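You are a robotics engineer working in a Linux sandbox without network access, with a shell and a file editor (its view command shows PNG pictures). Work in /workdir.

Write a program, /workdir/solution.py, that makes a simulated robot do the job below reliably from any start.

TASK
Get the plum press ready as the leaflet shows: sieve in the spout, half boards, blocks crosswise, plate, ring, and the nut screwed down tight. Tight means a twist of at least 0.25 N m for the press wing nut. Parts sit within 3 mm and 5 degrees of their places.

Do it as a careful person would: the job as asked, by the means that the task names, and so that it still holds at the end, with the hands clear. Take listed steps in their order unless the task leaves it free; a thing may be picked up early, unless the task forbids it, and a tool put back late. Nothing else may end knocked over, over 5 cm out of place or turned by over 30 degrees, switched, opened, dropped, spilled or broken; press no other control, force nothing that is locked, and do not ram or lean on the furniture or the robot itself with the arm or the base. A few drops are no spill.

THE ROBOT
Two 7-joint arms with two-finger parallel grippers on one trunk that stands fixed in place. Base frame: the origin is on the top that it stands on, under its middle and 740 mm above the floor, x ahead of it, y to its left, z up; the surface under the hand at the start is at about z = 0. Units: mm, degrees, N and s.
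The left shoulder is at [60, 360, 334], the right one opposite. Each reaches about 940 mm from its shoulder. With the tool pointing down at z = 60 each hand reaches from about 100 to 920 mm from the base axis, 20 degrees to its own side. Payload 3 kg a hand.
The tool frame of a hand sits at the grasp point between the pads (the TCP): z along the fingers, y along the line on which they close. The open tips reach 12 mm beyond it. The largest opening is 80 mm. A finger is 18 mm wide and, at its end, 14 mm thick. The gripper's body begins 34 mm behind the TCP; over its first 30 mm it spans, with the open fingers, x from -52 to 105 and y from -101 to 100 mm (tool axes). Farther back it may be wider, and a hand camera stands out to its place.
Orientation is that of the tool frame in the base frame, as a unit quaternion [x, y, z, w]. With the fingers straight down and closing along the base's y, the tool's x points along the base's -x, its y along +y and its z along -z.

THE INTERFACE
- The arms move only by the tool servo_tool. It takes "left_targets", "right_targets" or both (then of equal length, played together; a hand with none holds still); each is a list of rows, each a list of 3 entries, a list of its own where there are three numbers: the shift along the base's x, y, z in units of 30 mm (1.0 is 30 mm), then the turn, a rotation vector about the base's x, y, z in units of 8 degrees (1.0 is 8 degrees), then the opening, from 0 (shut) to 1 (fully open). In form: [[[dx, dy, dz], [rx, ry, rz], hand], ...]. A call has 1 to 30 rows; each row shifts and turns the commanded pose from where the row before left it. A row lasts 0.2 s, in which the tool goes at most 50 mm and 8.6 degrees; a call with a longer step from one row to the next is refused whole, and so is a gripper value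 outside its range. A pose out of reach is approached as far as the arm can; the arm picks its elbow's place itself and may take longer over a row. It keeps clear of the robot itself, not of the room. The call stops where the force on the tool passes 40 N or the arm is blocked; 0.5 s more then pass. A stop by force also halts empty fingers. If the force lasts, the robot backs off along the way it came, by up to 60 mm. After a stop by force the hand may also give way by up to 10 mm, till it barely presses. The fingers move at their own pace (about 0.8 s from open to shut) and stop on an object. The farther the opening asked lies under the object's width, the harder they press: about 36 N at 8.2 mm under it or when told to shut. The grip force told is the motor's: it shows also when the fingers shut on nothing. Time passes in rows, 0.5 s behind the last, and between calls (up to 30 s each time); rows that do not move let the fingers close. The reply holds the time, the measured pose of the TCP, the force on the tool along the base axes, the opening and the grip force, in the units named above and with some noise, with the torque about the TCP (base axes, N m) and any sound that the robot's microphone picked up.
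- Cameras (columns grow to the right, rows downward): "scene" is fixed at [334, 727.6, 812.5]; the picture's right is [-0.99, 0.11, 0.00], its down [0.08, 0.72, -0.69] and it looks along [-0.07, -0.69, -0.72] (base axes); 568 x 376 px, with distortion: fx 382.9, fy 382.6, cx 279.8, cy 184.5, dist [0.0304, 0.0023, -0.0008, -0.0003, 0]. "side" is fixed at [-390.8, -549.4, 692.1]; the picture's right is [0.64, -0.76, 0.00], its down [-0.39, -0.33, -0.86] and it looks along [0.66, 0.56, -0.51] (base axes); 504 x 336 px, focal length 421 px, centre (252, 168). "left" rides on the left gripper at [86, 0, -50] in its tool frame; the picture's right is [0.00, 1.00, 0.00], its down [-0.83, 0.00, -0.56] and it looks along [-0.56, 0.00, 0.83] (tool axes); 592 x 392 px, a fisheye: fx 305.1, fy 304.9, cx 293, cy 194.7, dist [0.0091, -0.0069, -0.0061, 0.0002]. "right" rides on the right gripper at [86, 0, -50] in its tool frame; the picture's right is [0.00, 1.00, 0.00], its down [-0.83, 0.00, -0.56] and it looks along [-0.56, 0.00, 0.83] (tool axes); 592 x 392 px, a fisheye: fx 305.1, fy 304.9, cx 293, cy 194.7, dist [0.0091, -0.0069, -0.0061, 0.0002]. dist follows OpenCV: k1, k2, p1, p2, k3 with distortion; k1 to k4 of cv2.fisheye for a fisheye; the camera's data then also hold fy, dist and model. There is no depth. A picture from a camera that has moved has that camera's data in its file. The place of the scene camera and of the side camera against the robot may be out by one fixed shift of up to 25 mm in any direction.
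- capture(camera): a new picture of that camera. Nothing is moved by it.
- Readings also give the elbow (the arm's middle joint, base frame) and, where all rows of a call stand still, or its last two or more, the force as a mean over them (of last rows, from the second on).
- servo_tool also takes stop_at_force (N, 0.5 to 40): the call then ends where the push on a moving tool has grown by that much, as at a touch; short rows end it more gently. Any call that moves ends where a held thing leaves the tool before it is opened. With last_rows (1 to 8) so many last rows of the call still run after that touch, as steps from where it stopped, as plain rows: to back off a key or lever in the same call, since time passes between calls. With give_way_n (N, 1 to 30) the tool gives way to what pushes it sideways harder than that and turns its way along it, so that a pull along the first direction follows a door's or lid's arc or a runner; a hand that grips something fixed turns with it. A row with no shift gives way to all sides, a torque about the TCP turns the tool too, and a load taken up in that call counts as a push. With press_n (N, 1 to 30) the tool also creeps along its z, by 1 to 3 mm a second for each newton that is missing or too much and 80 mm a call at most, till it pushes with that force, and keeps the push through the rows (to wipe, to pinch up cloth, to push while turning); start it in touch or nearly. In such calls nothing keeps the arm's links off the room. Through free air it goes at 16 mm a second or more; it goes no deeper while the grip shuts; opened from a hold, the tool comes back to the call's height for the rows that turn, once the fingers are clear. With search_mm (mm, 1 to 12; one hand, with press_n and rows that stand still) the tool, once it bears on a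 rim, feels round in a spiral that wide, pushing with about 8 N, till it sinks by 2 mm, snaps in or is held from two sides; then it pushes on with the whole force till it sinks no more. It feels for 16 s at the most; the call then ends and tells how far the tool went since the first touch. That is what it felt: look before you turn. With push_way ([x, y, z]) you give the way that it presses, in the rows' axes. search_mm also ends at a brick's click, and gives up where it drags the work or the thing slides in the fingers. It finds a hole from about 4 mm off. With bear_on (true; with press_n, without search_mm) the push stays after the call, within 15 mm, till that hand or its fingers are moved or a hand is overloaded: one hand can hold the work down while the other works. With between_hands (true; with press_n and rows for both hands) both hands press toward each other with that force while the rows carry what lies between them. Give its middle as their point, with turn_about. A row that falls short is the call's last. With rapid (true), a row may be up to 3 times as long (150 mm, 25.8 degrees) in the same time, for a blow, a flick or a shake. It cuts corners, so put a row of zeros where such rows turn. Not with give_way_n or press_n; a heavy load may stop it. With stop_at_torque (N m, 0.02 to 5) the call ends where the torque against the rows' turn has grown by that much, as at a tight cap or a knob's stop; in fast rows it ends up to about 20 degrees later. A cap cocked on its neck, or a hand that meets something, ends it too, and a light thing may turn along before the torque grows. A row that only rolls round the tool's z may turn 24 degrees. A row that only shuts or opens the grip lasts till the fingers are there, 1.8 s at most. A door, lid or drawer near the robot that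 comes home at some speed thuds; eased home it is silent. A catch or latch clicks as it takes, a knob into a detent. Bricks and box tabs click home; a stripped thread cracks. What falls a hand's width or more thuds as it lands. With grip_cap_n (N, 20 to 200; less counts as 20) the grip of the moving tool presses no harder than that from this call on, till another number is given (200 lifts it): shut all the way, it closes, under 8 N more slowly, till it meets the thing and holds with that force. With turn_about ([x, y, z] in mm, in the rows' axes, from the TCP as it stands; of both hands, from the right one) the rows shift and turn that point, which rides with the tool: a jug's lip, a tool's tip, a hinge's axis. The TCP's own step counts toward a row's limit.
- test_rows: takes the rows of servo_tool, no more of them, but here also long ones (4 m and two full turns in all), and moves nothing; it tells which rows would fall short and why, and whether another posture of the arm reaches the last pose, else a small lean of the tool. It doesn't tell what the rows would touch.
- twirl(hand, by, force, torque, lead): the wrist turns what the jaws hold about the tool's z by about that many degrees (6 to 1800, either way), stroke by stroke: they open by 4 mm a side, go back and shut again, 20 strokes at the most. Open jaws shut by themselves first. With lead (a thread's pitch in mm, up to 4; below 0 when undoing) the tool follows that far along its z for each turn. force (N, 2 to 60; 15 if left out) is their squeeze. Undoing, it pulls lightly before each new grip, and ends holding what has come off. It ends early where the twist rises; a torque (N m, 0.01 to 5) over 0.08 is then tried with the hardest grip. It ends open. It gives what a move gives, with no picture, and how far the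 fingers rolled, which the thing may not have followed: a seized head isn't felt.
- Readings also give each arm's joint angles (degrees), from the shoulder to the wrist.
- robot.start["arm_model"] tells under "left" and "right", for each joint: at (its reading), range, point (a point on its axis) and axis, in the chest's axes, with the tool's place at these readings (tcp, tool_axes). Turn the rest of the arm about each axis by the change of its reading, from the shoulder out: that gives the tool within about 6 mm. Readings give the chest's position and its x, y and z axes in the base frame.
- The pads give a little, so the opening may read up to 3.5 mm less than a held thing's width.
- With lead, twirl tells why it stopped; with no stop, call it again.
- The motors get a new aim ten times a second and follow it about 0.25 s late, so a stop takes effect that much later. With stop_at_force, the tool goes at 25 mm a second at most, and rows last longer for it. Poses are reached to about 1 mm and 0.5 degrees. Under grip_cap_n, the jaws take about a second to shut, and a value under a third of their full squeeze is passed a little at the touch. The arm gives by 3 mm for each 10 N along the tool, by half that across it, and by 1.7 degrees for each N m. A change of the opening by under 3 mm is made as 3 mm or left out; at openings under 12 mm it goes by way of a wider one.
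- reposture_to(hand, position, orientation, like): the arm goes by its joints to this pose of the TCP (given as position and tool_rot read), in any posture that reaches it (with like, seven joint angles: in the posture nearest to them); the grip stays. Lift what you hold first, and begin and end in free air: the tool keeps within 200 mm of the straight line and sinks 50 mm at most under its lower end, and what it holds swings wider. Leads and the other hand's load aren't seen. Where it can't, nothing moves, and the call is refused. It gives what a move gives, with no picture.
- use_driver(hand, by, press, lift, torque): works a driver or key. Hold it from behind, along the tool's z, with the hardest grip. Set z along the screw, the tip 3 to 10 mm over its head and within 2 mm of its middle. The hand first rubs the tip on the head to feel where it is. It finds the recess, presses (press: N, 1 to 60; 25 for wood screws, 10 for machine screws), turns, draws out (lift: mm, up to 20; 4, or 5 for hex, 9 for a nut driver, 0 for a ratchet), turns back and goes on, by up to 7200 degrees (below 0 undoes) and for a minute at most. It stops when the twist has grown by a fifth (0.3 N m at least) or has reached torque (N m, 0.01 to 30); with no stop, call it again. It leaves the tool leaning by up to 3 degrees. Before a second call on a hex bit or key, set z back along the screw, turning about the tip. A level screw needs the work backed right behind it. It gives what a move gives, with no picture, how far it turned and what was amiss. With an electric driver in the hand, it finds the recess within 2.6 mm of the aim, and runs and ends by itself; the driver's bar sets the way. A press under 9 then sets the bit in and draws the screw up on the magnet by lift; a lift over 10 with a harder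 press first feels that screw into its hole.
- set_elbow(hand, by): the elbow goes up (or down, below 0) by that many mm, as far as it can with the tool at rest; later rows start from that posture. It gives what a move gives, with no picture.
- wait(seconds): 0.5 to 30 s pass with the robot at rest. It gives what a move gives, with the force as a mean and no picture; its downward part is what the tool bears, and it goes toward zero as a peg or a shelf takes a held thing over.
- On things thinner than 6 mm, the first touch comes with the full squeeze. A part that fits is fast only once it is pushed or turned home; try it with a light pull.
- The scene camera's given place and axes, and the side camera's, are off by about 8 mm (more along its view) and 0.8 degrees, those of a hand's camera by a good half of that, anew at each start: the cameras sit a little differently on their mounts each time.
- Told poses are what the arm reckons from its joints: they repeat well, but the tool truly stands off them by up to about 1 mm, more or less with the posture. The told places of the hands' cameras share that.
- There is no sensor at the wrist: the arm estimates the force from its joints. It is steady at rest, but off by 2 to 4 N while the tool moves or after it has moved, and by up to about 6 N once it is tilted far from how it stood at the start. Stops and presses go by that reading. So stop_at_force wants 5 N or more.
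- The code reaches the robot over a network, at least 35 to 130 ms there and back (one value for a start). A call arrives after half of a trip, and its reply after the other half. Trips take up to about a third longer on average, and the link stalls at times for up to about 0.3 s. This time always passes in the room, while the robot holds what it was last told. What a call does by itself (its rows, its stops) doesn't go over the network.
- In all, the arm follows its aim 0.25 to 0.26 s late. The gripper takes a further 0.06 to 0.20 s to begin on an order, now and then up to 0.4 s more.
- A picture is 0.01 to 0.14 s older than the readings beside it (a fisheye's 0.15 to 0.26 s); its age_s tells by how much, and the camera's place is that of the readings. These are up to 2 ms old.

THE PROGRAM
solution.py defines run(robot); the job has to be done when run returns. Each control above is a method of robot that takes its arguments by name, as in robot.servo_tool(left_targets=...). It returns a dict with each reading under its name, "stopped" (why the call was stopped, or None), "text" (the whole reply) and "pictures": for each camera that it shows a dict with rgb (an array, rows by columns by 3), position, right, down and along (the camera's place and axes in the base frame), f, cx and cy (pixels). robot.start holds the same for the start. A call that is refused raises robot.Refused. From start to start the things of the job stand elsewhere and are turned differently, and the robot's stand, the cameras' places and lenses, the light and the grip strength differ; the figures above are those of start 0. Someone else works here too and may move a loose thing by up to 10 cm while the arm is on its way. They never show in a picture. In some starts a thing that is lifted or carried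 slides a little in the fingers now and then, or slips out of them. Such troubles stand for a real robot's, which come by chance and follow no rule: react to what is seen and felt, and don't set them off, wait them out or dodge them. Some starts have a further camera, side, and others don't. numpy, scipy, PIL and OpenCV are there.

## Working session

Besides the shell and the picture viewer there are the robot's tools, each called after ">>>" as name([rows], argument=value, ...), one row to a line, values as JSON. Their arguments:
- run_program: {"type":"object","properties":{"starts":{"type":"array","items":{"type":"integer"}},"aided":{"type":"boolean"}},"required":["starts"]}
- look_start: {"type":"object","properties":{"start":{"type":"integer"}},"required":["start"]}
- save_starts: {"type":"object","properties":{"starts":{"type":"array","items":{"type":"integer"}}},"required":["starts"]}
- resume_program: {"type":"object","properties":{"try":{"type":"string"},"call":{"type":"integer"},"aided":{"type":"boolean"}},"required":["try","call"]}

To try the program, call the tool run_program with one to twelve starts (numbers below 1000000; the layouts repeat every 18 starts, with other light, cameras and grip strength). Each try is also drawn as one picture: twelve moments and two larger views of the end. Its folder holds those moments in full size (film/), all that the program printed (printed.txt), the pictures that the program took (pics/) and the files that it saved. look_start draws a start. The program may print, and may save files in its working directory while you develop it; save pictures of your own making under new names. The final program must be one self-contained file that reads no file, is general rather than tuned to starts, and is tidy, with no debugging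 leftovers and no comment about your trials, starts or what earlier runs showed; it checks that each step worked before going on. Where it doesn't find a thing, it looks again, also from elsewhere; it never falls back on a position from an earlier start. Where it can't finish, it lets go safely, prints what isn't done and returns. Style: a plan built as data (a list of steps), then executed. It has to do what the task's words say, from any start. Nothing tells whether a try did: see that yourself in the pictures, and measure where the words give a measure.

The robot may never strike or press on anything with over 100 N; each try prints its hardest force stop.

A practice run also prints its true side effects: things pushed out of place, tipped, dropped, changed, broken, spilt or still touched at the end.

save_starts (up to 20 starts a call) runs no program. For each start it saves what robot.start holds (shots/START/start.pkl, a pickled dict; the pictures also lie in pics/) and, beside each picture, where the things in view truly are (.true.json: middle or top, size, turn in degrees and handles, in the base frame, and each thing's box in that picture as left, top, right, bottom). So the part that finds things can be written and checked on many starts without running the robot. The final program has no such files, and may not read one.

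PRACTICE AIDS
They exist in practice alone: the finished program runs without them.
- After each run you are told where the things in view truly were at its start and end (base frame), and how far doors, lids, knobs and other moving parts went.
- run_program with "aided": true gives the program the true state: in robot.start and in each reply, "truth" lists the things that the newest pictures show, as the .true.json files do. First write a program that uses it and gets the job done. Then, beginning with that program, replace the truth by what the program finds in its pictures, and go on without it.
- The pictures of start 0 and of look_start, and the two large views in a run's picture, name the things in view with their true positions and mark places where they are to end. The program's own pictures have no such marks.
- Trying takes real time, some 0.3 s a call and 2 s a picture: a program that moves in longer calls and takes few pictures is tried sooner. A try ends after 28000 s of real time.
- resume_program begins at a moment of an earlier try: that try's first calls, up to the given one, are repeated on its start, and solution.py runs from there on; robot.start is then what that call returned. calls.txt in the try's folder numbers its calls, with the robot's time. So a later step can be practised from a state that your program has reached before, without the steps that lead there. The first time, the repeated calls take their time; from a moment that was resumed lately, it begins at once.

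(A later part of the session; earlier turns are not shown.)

View /workdir/runs/024_start109/film.png

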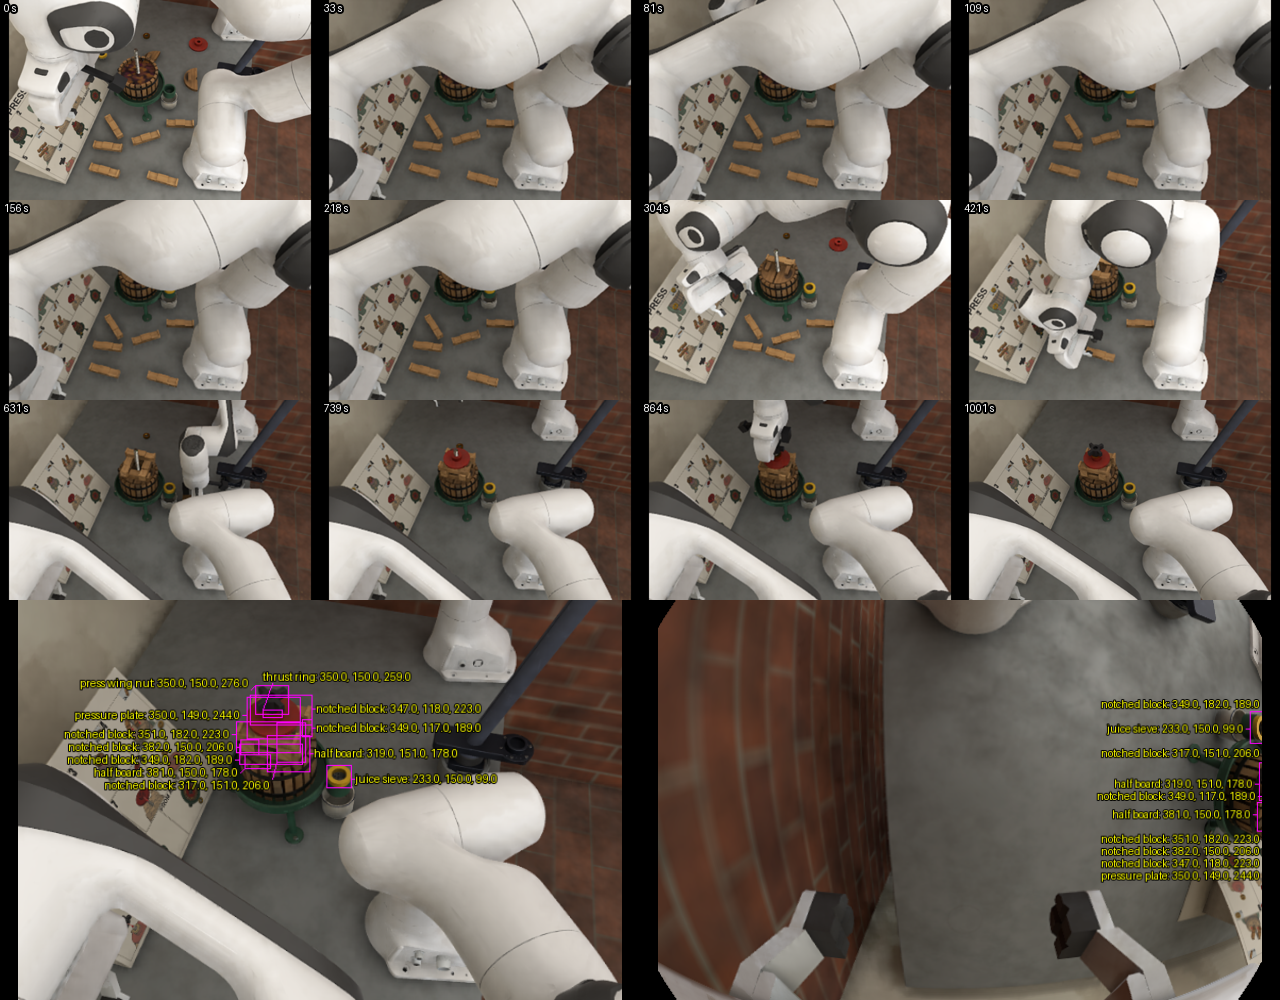

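```bash
cd /workdir && sed -n 270,299p runs/024_start109/debug.txt | cut -c1-200; sed -n '/STEP ring/,$p' runs/024_start109/debug.txt | grep -v travel | cut -c1-160 | head -50
```

```text
[332 450] STEP layer 3, block 1
[336 471]   jaws 37.0 -> 37.5 F [-0.1 -0.3 -3. ]
[336 471]   travel left [311.  -3.  69. -39. -34.  -0.] err [-0.5  0.3 -0.1  0.3 -0.3  0.1] q [  20.    3.  -19.  166.  124.   27. -162.]
[336 471]   REACH left [311.  -3.  24. -39. -34.  -0.] opening 37.00250653274344
[336 471]   GRASP 13.0 ('block [410. 310.  11.] tilt 0', np.float64(24.0), np.float64(23.1))
[338 472]    fit block  0.82 moved [-1.7  0.4 -0.6  0.   0.  -0.3] at [408.3 310.7  -0.3] pic 338 
[340 475]   slide left err [ 0.3  1.1 -0.2 -0.1  0.1  0.1] F [-1.   0.5 -0.4] w 37.5 None
[341 476]   jaws 0 -> 23.6 F [-0.8  0.6 -0.1]
[344 479]    fit block in hand 0.83 moved [ 1.2  0.  -1.9  1.2  1.   0.2] at [408.9 311.7  43. ] pic 344 best of 4
[347 490]   travel left [ 419.  -35.  318. -145.  -36.   -0.] err [ 0.3 -0.5  0.4 -0.  -0.   0.1] q [  35.   -2.   -8.  121.   15.   93. -156.]
[349 491]    fit block in hand 0.89 moved [-0.1  0.4  5.7  0.4  6.1 -0. ] at [349.5 118.7 300.5] pic 349 best of 14
[349 491]    fit press  0.83 moved [ 0.9 -0.3 -0.3  0.   0.  -0. ] at [350.1 150.7  -0.3] pic 349 
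[350 492]   slide left err [ 0.3 -0.1  0.6 -0.1 -0.   0.1] F [-0.1 -0.3 -2.7] w 23.6 None
[352 493]    fit block in hand 0.91 moved [-0.2  0.3 -0.2 -0.2 -0.3 -0.1] at [350.2 118.7 294.6] pic 352 
[352 493]    fit press  0.84 moved [ 0.7 -0.2 -0.3  0.   0.  -0.1] at [349.9 150.7  -0.3] pic 352 
[353 497]   slide left err [ 0.1  0.2 -0.2  0.2 -0.1  0. ] F [-0.4 -0.8  0.4] w 23.6 None
[355 498]    fit block in hand 0.82 moved [  8.3   0.6 -13.2   0.1 -16.2  -0.1] at [358.4 119.5 220.4] pic 355 best of 48
[355 498]    fit press  0.86 moved [ 0.8 -0.5 -0.3  0.   0.  -0.2] at [350.1 150.4  -0.3] pic 355 
[356 501]   slide left err [-0.3  0.2 -0.1  0.  -0.1 -0.2] F [ 0.6 -0.9 -1.7] w 23.6 None
[358 502]    fit block in hand 0.90 moved [-2.1 -0.2  0.2  0.1 -0.2  0. ] at [347.6 118.7 233.7] pic 358 
[358 502]    fit press  0.84 moved [ 0.6 -0.6 -0.3  0.   0.  -0.1] at [349.9 150.4  -0.3] pic 358 
[359 503]   slide left err [ 0.2 -0.7  0.1 -0.   0.2 -0.2] F [-0.5 -0.9 -1.7] w 23.6 None
[361 504]    fit block in hand 0.83 moved [-0.2  0.1  0.1  0.1  0.2  0. ] at [349.7 118.  234.1] pic 361 
[361 504]    fit press  0.87 moved [ 0.8 -0.6 -0.5  0.   0.  -0.1] at [350.1 150.4  -0.5] pic 361 
[363 507]   slide left err [-0.3 -0.1 -0.6  0.   0.4 -0.3] F [-1.5 -1.9  0. ] w 23.6 None
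[364 509]   jaws 31.6 -> 31.6 F [-1.5 -2.   0.2]
[367 511]    fit block  1.00 moved [-1.3 -0.1  0.7 -0.  -0.6 -0.4] at [348.2 118.5 211. ]  pic 367
[367 511]    fit press  0.82 moved [ 0.7 -0.6 -0.6  0.   0.  -0.1] at [350.  150.4  -0.6] pic 367 
[367 511]   ERROR block [1.8 0.7] [-1.7  0.1 -0.4]
[367 511] STEP layer 3, block 2
[452 711] STEP ring
[455 720]   jaws 47.0 -> 46.8 F [-0.1 -0.8  0.5]
[455 720]   REACH right [396.  23.  16.   7.  20.  -0.] opening 47.0
[455 720]   GRASP 13.0 ('ring [ 428. -202.    4.] tilt 0', np.int64(34), np.float64(6.4))
[457 721]    fit ring  0.81 moved [ 1.3 -1.8 -0.1  0.   0.   0. ] at [ 428.9 -203.5   -0.4] pic 457 
[459 724]   slide right err [-0.5  0.3 -0.1 -0.1  0.   0.3] F [0.  0.  0.6] w 46.8 None
[460 725]   jaws 0 -> 32.5 F [ 0.8  0.4 -0.1]
[463 728]    fit ring in hand 0.73 moved [ 1.2 -0.  -0.9  0.2 -1.3 -0.2] at [ 429.2 -203.3   43.9] pic 463 
[465 728]   SOUND ['heard: thud']
[465 728]   STOPPED servo_tool stopped in row 10 (right hand): the held thing left the tool; the commanded pose is now the measured one
[465 731] SETBACK Setback('the ring slipped out of the hand')
[465 731] STEP ring
[466 732]   INSPECT [436. -80. 299.] ['ring']
[469 739]   jaws 80.0 -> 80.0 F [ 0.3  0.3 -0.1]
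[487 749]   STRAY ring ring [ 440. -126.    4.] tilt 0 155 []
[487 749]    fit nut  0.74 moved [ 1.  -1.  -0.9  0.   0.  -0. ] at [459.3  44.3  -0.8]  pic 471
[487 749]    fit ring  0.93 moved [-0. -0. -0.  0.  0.  0.] at [ 440.1 -125.9   -0. ]  pic 471
[489 755]   jaws 47.0 -> 46.8 F [0.8 0.8 0. ]
[490 758]   REACH right [442.  32.  16.   5.  20.  -0.] opening 47.0
[490 758]   GRASP 13.0 ('ring [ 440. -126.    4.] tilt 0', np.int64(34), np.float64(6.5))
[492 759]    fit ring  0.80 moved [ 0.  -0.1 -0.   0.   0.   0. ] at [ 440.1 -126.    -0.1] pic 492 
[494 762]   slide right err [-0.8 -0.4 -0.8 -0.3  0.   0. ] F [-0.3 -0.5  0.9] w 46.8 None
[495 764]   jaws 0 -> 32.9 F [-0.2 -0.4  1.4]
[498 766]    fit ring in hand 0.77 moved [ 1.3  0.2  0.2  0.7 -1.1 -0.2] at [ 441.  -126.2   44.1] pic 498 
[502 772]    fit ring in hand 0.71 moved [-0.7 -0.3 -0.  -0.3  0.5  0.1] at [348.  150.8 295.4] pic 502 
[502 772]    fit press  0.86 moved [ 0.6 -1.8 -0.1  0.   0.  -0. ] at [349.8 149.2  -0.1] pic 502 
[503 773]   slide right err [ 0.5 -0.5 -0.4 -0.1  0.3  0.2] F [-0.6  1.3  0.8] w 32.9 None
[505 774]    fit ring in hand 0.72 moved [-0.1  0.5 -0.3  0.4 -0.1  0.1] at [350.1 149.1 293.8] pic 505 
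[505 774]    fit press  0.88 moved [ 0.6 -1.8  0.1  0.   0.  -0. ] at [349.8 149.2   0.1] pic 505 
[507 779]   slide right err [-0.1  0.7 -0.3  0.1 -0.2  0.1] F [-0.1  0.4  1.1] w 32.9 None
[508 780]   jaws 40.9 -> 40.9 F [ 0.1 -0.2  1. ]
[511 783]    fit ring  0.97 moved [-0.2 -0.8  0.9  0.6  0.3  0. ] at [349.6 149.  254.8]  pic 511
[511 783]    fit press  0.85 moved [ 0.5 -2.  -0.5  0.   0.  -0.1] at [349.7 149.   -0.5] pic 511 
[511 783]   ERROR ring [0.3 0.8] [-0.1  0.1  0.3]
[511 783] STEP nut on the spindle
[515 790]   jaws 71.0 -> 70.7 F [ 0.  -0.8 -1.7]
[517 798]   REACH left [511. -39.  19. -56.  52.   0.] opening 71.0
[517 798]   GRASP 13.0 ('nut [459.  44.  11.] tilt 0', np.int64(58), np.float64(8.3))
[519 799]    fit nut  0.78 moved [-0.4 -0.7  0.2  0.   0.   0.2] at [458.9  43.6  -0.6] pic 519 
[521 802]   slide left err [ 0.7 -0.1 -0.2  0.   0.1  0.2] F [-0.1  0.2 -0.1] w 70.7 None
[522 804]   jaws 0 -> 57.7 F [0.  0.4 0.2]
[525 806]    fit nut in hand 0.71 moved [ 0.2 -0.5  1.4 -0.7 -0.4 -0.1] at [459.8  43.3  45.6] pic 525 
[529 814]    fit nut in hand 0.79 moved [-0.5  0.6  0.1  0.4  0.4 -0. ] at [348.7 151.6 295.2] pic 529 
[529 814]    fit press  0.89 moved [ 0.7 -0.6 -0.2  0.   0.   0. ] at [350.  150.3  -0.2] pic 529 
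[530 815]   slide left err [ 0.1 -0.4  0.   0.1 -0.   0. ] F [-0.6  0.3 -1.9] w 57.7 None
[532 816]    fit nut in hand 0.80 moved [-0.  -0.   0.8 -0.5 -0.4 -0.1] at [350.  149.9 295.2] pic 532 
[532 816]    fit press  0.89 moved [ 0.5 -0.4 -0.1  0.   0.  -0. ] at [349.8 150.6  -0.1] pic 532 
[534 817]   STOPPED servo_tool stopped in row 8 (left hand): the force on the tool changed by as much as was asked; the commanded pose now lies on the row's lin
[534 819]   slide left err [-0.2  0.2  2.7  0.1  0.2  0.3] F [ 0.2 -1.5  0. ] w 57.7 stopped in row 8 (left hand): the force on the tool changed by as much as w
[535 819]   STOPPED servo_tool stopped in row 2 (left hand): the force on the tool changed by as much as was asked; the commanded pose now lies on the row's lin
```

```bash
cd /workdir && grep -n -B14 -A12 "not to be seen in the hand" runs/024_start106/debug.txt | cut -c1-190; grep -n -B16 -A16 "did not go in" runs/024_start106/debug.txt | cut -c1-170 | grep -v STOPPED; grep -n -B8 -A6 "held up" runs/024_start108/debug.txt | cut -c1-190
```

```text
310-[408 595]    fit block in hand 0.81 moved [ 0.1 -0.2  0.5 -0.2 -0.4 -0.1] at [103.9 131.2  44. ] pic 408 
311-[411 628]   travel left [293.   9.  68. -98. -30.  -0.] err [ 0.4 -0.7  0.2  0.2 -0.1  0. ] q [  36.    6.  -51.  163.   60.   40. -162.]
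312-[411 628]   REACH left [293.   9.  23. -98. -30.  -0.] opening None
313-[413 629]    fit block in hand 0.61 moved [ 0.2 11.3 -7.8  8.5 -0.1 -0.3] at [351.  430.2  37.4] pic 413 best of 235
314-[416 634]    fit block in hand 0.62 moved [ 0.2  9.5 -7.9  8.6 -0.1 -0.3] at [350.6 428.8  77.2] pic 416 best of 235
315-[417 639]   PUT_DOWN
316-[419 645]   travel left [355. -10. 114.  10.  -0.   0.] err [ 0.9 -0.7  0.6 -0.3 -0.1 -0.5] q [-18.  -5.  30. 164.   8.  20.   4.]
317-[419 645]   REACH left [355. -10.  14.  10.  -0.   0.] opening None
318-[420 645]   STOPPED servo_tool stopped in row 28 (left hand): the force on the tool changed by as much as was asked; the commanded pose now lies on the row's line, as far along as the to
319-[420 651]   slide left err [-0.3  0.5 22.8  0.3 -0.1  0. ] F [0.1 1.3 2.2] w 23.4 stopped in row 28 (left hand): the force on the tool changed by as much as was asked; the commanded pose
320-[421 651]   STOPPED servo_tool stopped in row 2 (left hand): the force on the tool changed by as much as was asked; the commanded pose now lies on the row's line, as far along as the too
321-[421 652]   slide left err [ 0.   0.3 22.6  0.3 -0.1  0. ] F [-0.3  0.6  0.5] w 23.4 stopped in row 2 (left hand): the force on the tool changed by as much as was asked; the commanded po
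322-[422 653]   jaws 49.4 -> 49.4 F [-0.1  0.9  0. ]
323-[423 655]   FORGET block [390. 300.  35.] tilt 30
324:[423 655] SETBACK Setback('the block was not to be seen in the hand')
325-[423 655] STEP layer 3, block 1
326-[424 656]   INSPECT [390. 300.  35.] ['block']
327-[427 662]   jaws 80.0 -> 80.1 F [-1.  -1.4  0.6]
328-[427 662]   travel left [358. -23. 290. -67.  34.   0.] err [-0.5  0.   0.   0.2  0.  -0.1] q [ -4. -24.  38. 146. -16.  72. -53.]
329-[431 665]   travel left [381. -30. 290. -60.  34.   0.] err [-0.2 -0.1  0.  -0.   0.   0.2] q [ -5. -18.  44. 140. -15.  75. -47.]
330-[435 667]   travel left [405. -20. 290. -70.  34.   0.] err [0.5 0.5 0.4 0.  0.1 0.3] q [ -9. -15.  40. 138. -21.  72. -52.]
331-[439 669]   travel left [342. -15. 290. -75.  34.   0.] err [-0.2 -0.8 -0.7 -0.1 -0.1 -0.5] q [ -5. -29.  34. 151. -17.  68. -59.]
332-[443 672]   travel left [313. -26. 290. -64.  34.   0.] err [-0.7  0.   0.3  0.2 -0.2  0.1] q [  1. -33.  39. 152.  -9.  74. -55.]
333-[445 673]   STRAY block block [389. 300.  11.] tilt 0 149 []
334-[445 673]    fit block  0.85 moved [-0.   0.  -0.1  0.  -0.   0. ] at [389.4 300.2  -0.1]  pic 429
335-[447 680]   jaws 37.0 -> 36.7 F [-0.5  0.2  0.4]
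336-[448 682]   travel left [357. -10.  67.  10.  20.   0.] err [ 0.2 -0.5 -0.8  0.   0.1  0.3] q [-23.  13.  29. 150.  -6.  39.  13.]
404-[531 824]   slide right err [ 0.  -0.5 -0.3 -0.1 -0.3 -0.3] F [-0.5  0.4  1.6] w 47.1 None
405-[532 825]   jaws 0 -> 32.8 F [-0.6  0.2  1.6]
406-[535 828]    fit ring in hand 0.75 moved [ 0.8 -0.6 -0.8 -2.2 -5.5 -0. ] at [ 259.8 -239.2   42.5] pic 535 
407-[537 832]   travel right [433.  56. 314. -11.  47.   1.] err [ 0.5  0.1 -0.3 -0.2  0.2  0.2] q [ 29.  13.  26. 107.   4. 108.  11.]
408-[539 834]    fit ring in hand 0.76 moved [ 0.4  1.3 -0.6  7.5 -6.6 -0.1] at [300.9   0.6 293.7] pic 539 
409-[539 834]    fit press  0.84 moved [ 0.1  0.6 -0.2  0.   0.   0.1] at [300.    0.1  -0.2] pic 539 
410-[540 836]   slide right err [0.  0.  1.2 0.3 0.2 0.1] F [-2.5 -0.1 -1. ] w 32.8 None
411-[542 836]    fit ring in hand 0.79 moved [ 0.4  0.   1.7  1.6 -2.4 -0. ] at [300.1   0.1 297.1] pic 542 
412-[542 836]    fit press  0.82 moved [0.5 0.7 0.1 0.  0.  0.1] at [300.4   0.2   0.1] pic 542 
413-[543 838]   slide right err [ 0.4  0.3 -0.  -0.2 -0.5 -0. ] F [-3.3 -0.5  0.5] w 32.8 None
414-[545 839]    fit ring in hand 0.71 moved [ 0.1 -0.1 -0.4 -0.2 -0.6  0. ] at [301.1   0.1 294.2] pic 545 
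415-[545 839]    fit press  0.75 moved [0.6 0.6 0.2 0.  0.  0.1] at [300.4   0.1   0.2] pic 545 best of 2
417-[547 843]   slide right err [ 0.6  0.5 13.4 -0.2  0.1 -0. ] F [-2.3  0.2  1.3] w 32.8 stopped in row 13 (right hand): the force on the tool changed by as much as was 
419-[548 844]   slide right err [ 0.5  0.4 12.9 -0.2  0.1 -0. ] F [-2.3  1.3  0.1] w 32.8 stopped in row 3 (right hand): the force on the tool changed by as much as was a
420:[549 846] SETBACK Setback('the ring did not go in')
421-[549 846] STEP ring
422-[551 847]   travel right [436.  56. 313.  -9.  60.   2.] err [-0.2 -0.3  0.7  0.3 -0.1  0.1] q [ 30.  22.  26.  98.   4. 120.  13.]
423-[553 848]    fit ring in hand 0.82 moved [-0.2  0.2  0.4 -2.1  1.7  0. ] at [299.6  -0.5 295.7] pic 553 
424-[553 848]    fit press  0.76 moved [0.7 0.6 0.1 0.  0.  0.1] at [300.6   0.1   0.1] pic 553 best of 3
425-[554 849]   slide right err [ 0.1 -0.5 -0.3 -0.3 -0.1 -0. ] F [-3.3  0.1 -0.2] w 32.8 None
426-[556 850]    fit ring in hand 0.75 moved [ 0.3 -0.1  0.1 -0.5 -0.4 -0. ] at [300.8  -0.5 294.4] pic 556 
427-[556 850]    fit press  0.77 moved [0.7 0.9 0.1 0.  0.  0.2] at [300.5   0.4   0.1] pic 556 
428-[558 855]   slide right err [-0.1  0.6  0.8  0.2 -0.1  0. ] F [-3.1  0.2  2.3] w 32.5 None
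429-[559 856]   jaws 40.5 -> 40.6 F [-2.5  0.2  1.2]
430-[562 859]    fit ring  0.94 moved [-0.9 -0.2  0.5  0.6  0.8  0. ] at [299.5   0.8 255.4]  pic 562
431-[562 859]    fit press  0.88 moved [0.4 0.9 0.1 0.  0.  0.1] at [300.3   0.3   0.1] pic 562 
432-[562 859]   ERROR ring [1.  1.1] [-0.8  0.5  0.3]
433-[562 859] STEP nut on the spindle
434-[565 865]   jaws 71.0 -> 70.7 F [-0.7 -0.3 -0.1]
435-[565 865]   travel right [415.  23.  64. -17.  38.  -0.] err [-0.  -0.2 -0.3  0.1  0.1  0.1] q [ 11.  27.   9. 126.   5.  65.  10.]
436-[565 865]   REACH right [415.  23.  19. -17.  38.  -0.] opening 71.0
206-[273 423]   slide right err [-0.1  0.4  0.6 -0.3 -0.1  0.3] F [0.6 0.  3.8] w 23.1 None
207-[274 424]   jaws 31.1 -> 31.3 F [0.6 1.  2.7]
208-[277 427]    fit block  0.98 moved [-0.1 -0.2  0.2  0.1 -0.  -0.3] at [299.2 -32.9 211.4]  pic 277
209-[277 427]    fit press  0.92 moved [-0.2 -1.  -0.5  0.   0.   0.1] at [299.1  -1.1  -0.5] pic 277 
210-[277 427]   ERROR block [0.3 0.3] [ 0.1  0.1 -0.1]
211-[277 427] STEP layer 3, block 2
212-[279 434]   travel right [325. -34. 400.  34.  20.   0.] err [-1.1 -0.   0.3  0.2 -0.4 -0.3] q [-16. -32. -10. 137. -13.  93. -22.]
213-[282 442]   STOPPED servo_tool stopped in row 13 (left hand): the arm was blocked (arm near the robot's body); the commanded pose is now the measured one
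214:[282 446] SETBACK Setback("the left arm was held up: stopped in row 13 (left hand): the arm was blocked (arm near the robot's body); the commanded pose is now the measured one")
215-[282 446] STEP layer 3, block 2
216-[285 452]   jaws 37.0 -> 37.1 F [-0.5  0.  -1.2]
217-[285 452]   travel left [238. -65.  61. -82.  24.  -0.] err [ 0.2 -0.5 -0.1 -0.1  0.1 -0.1] q [ 48.  -2.  21. 173. -61.  27. -19.]
218-[285 452]   REACH left [238. -65.  16. -82.  24.  -0.] opening 37.00250653274346
219-[285 452]   GRASP 13.0 ('block [140. 131.  11.] tilt 0', np.float64(24.0), np.float64(29.3))
220-[287 453]    fit block  0.94 moved [-0.3  1.2  0.3  0.   0.  -0.2] at [139.7 132.1   0.3] pic 287 
```

```bash
cd /workdir && python dev/pic.py 024_start109 tmp/o1.png 2 1.3 355 358 361 367 && python dev/pic.py 024_start106 tmp/o2.png 2 1.3 408 413 && python -c "
import cv2,numpy as np
cv2.imwrite('tmp/o.png',np.vstack([cv2.imread('tmp/o1.png'),cv2.imread('tmp/o2.png')]))"
```

```text
(no output)
```

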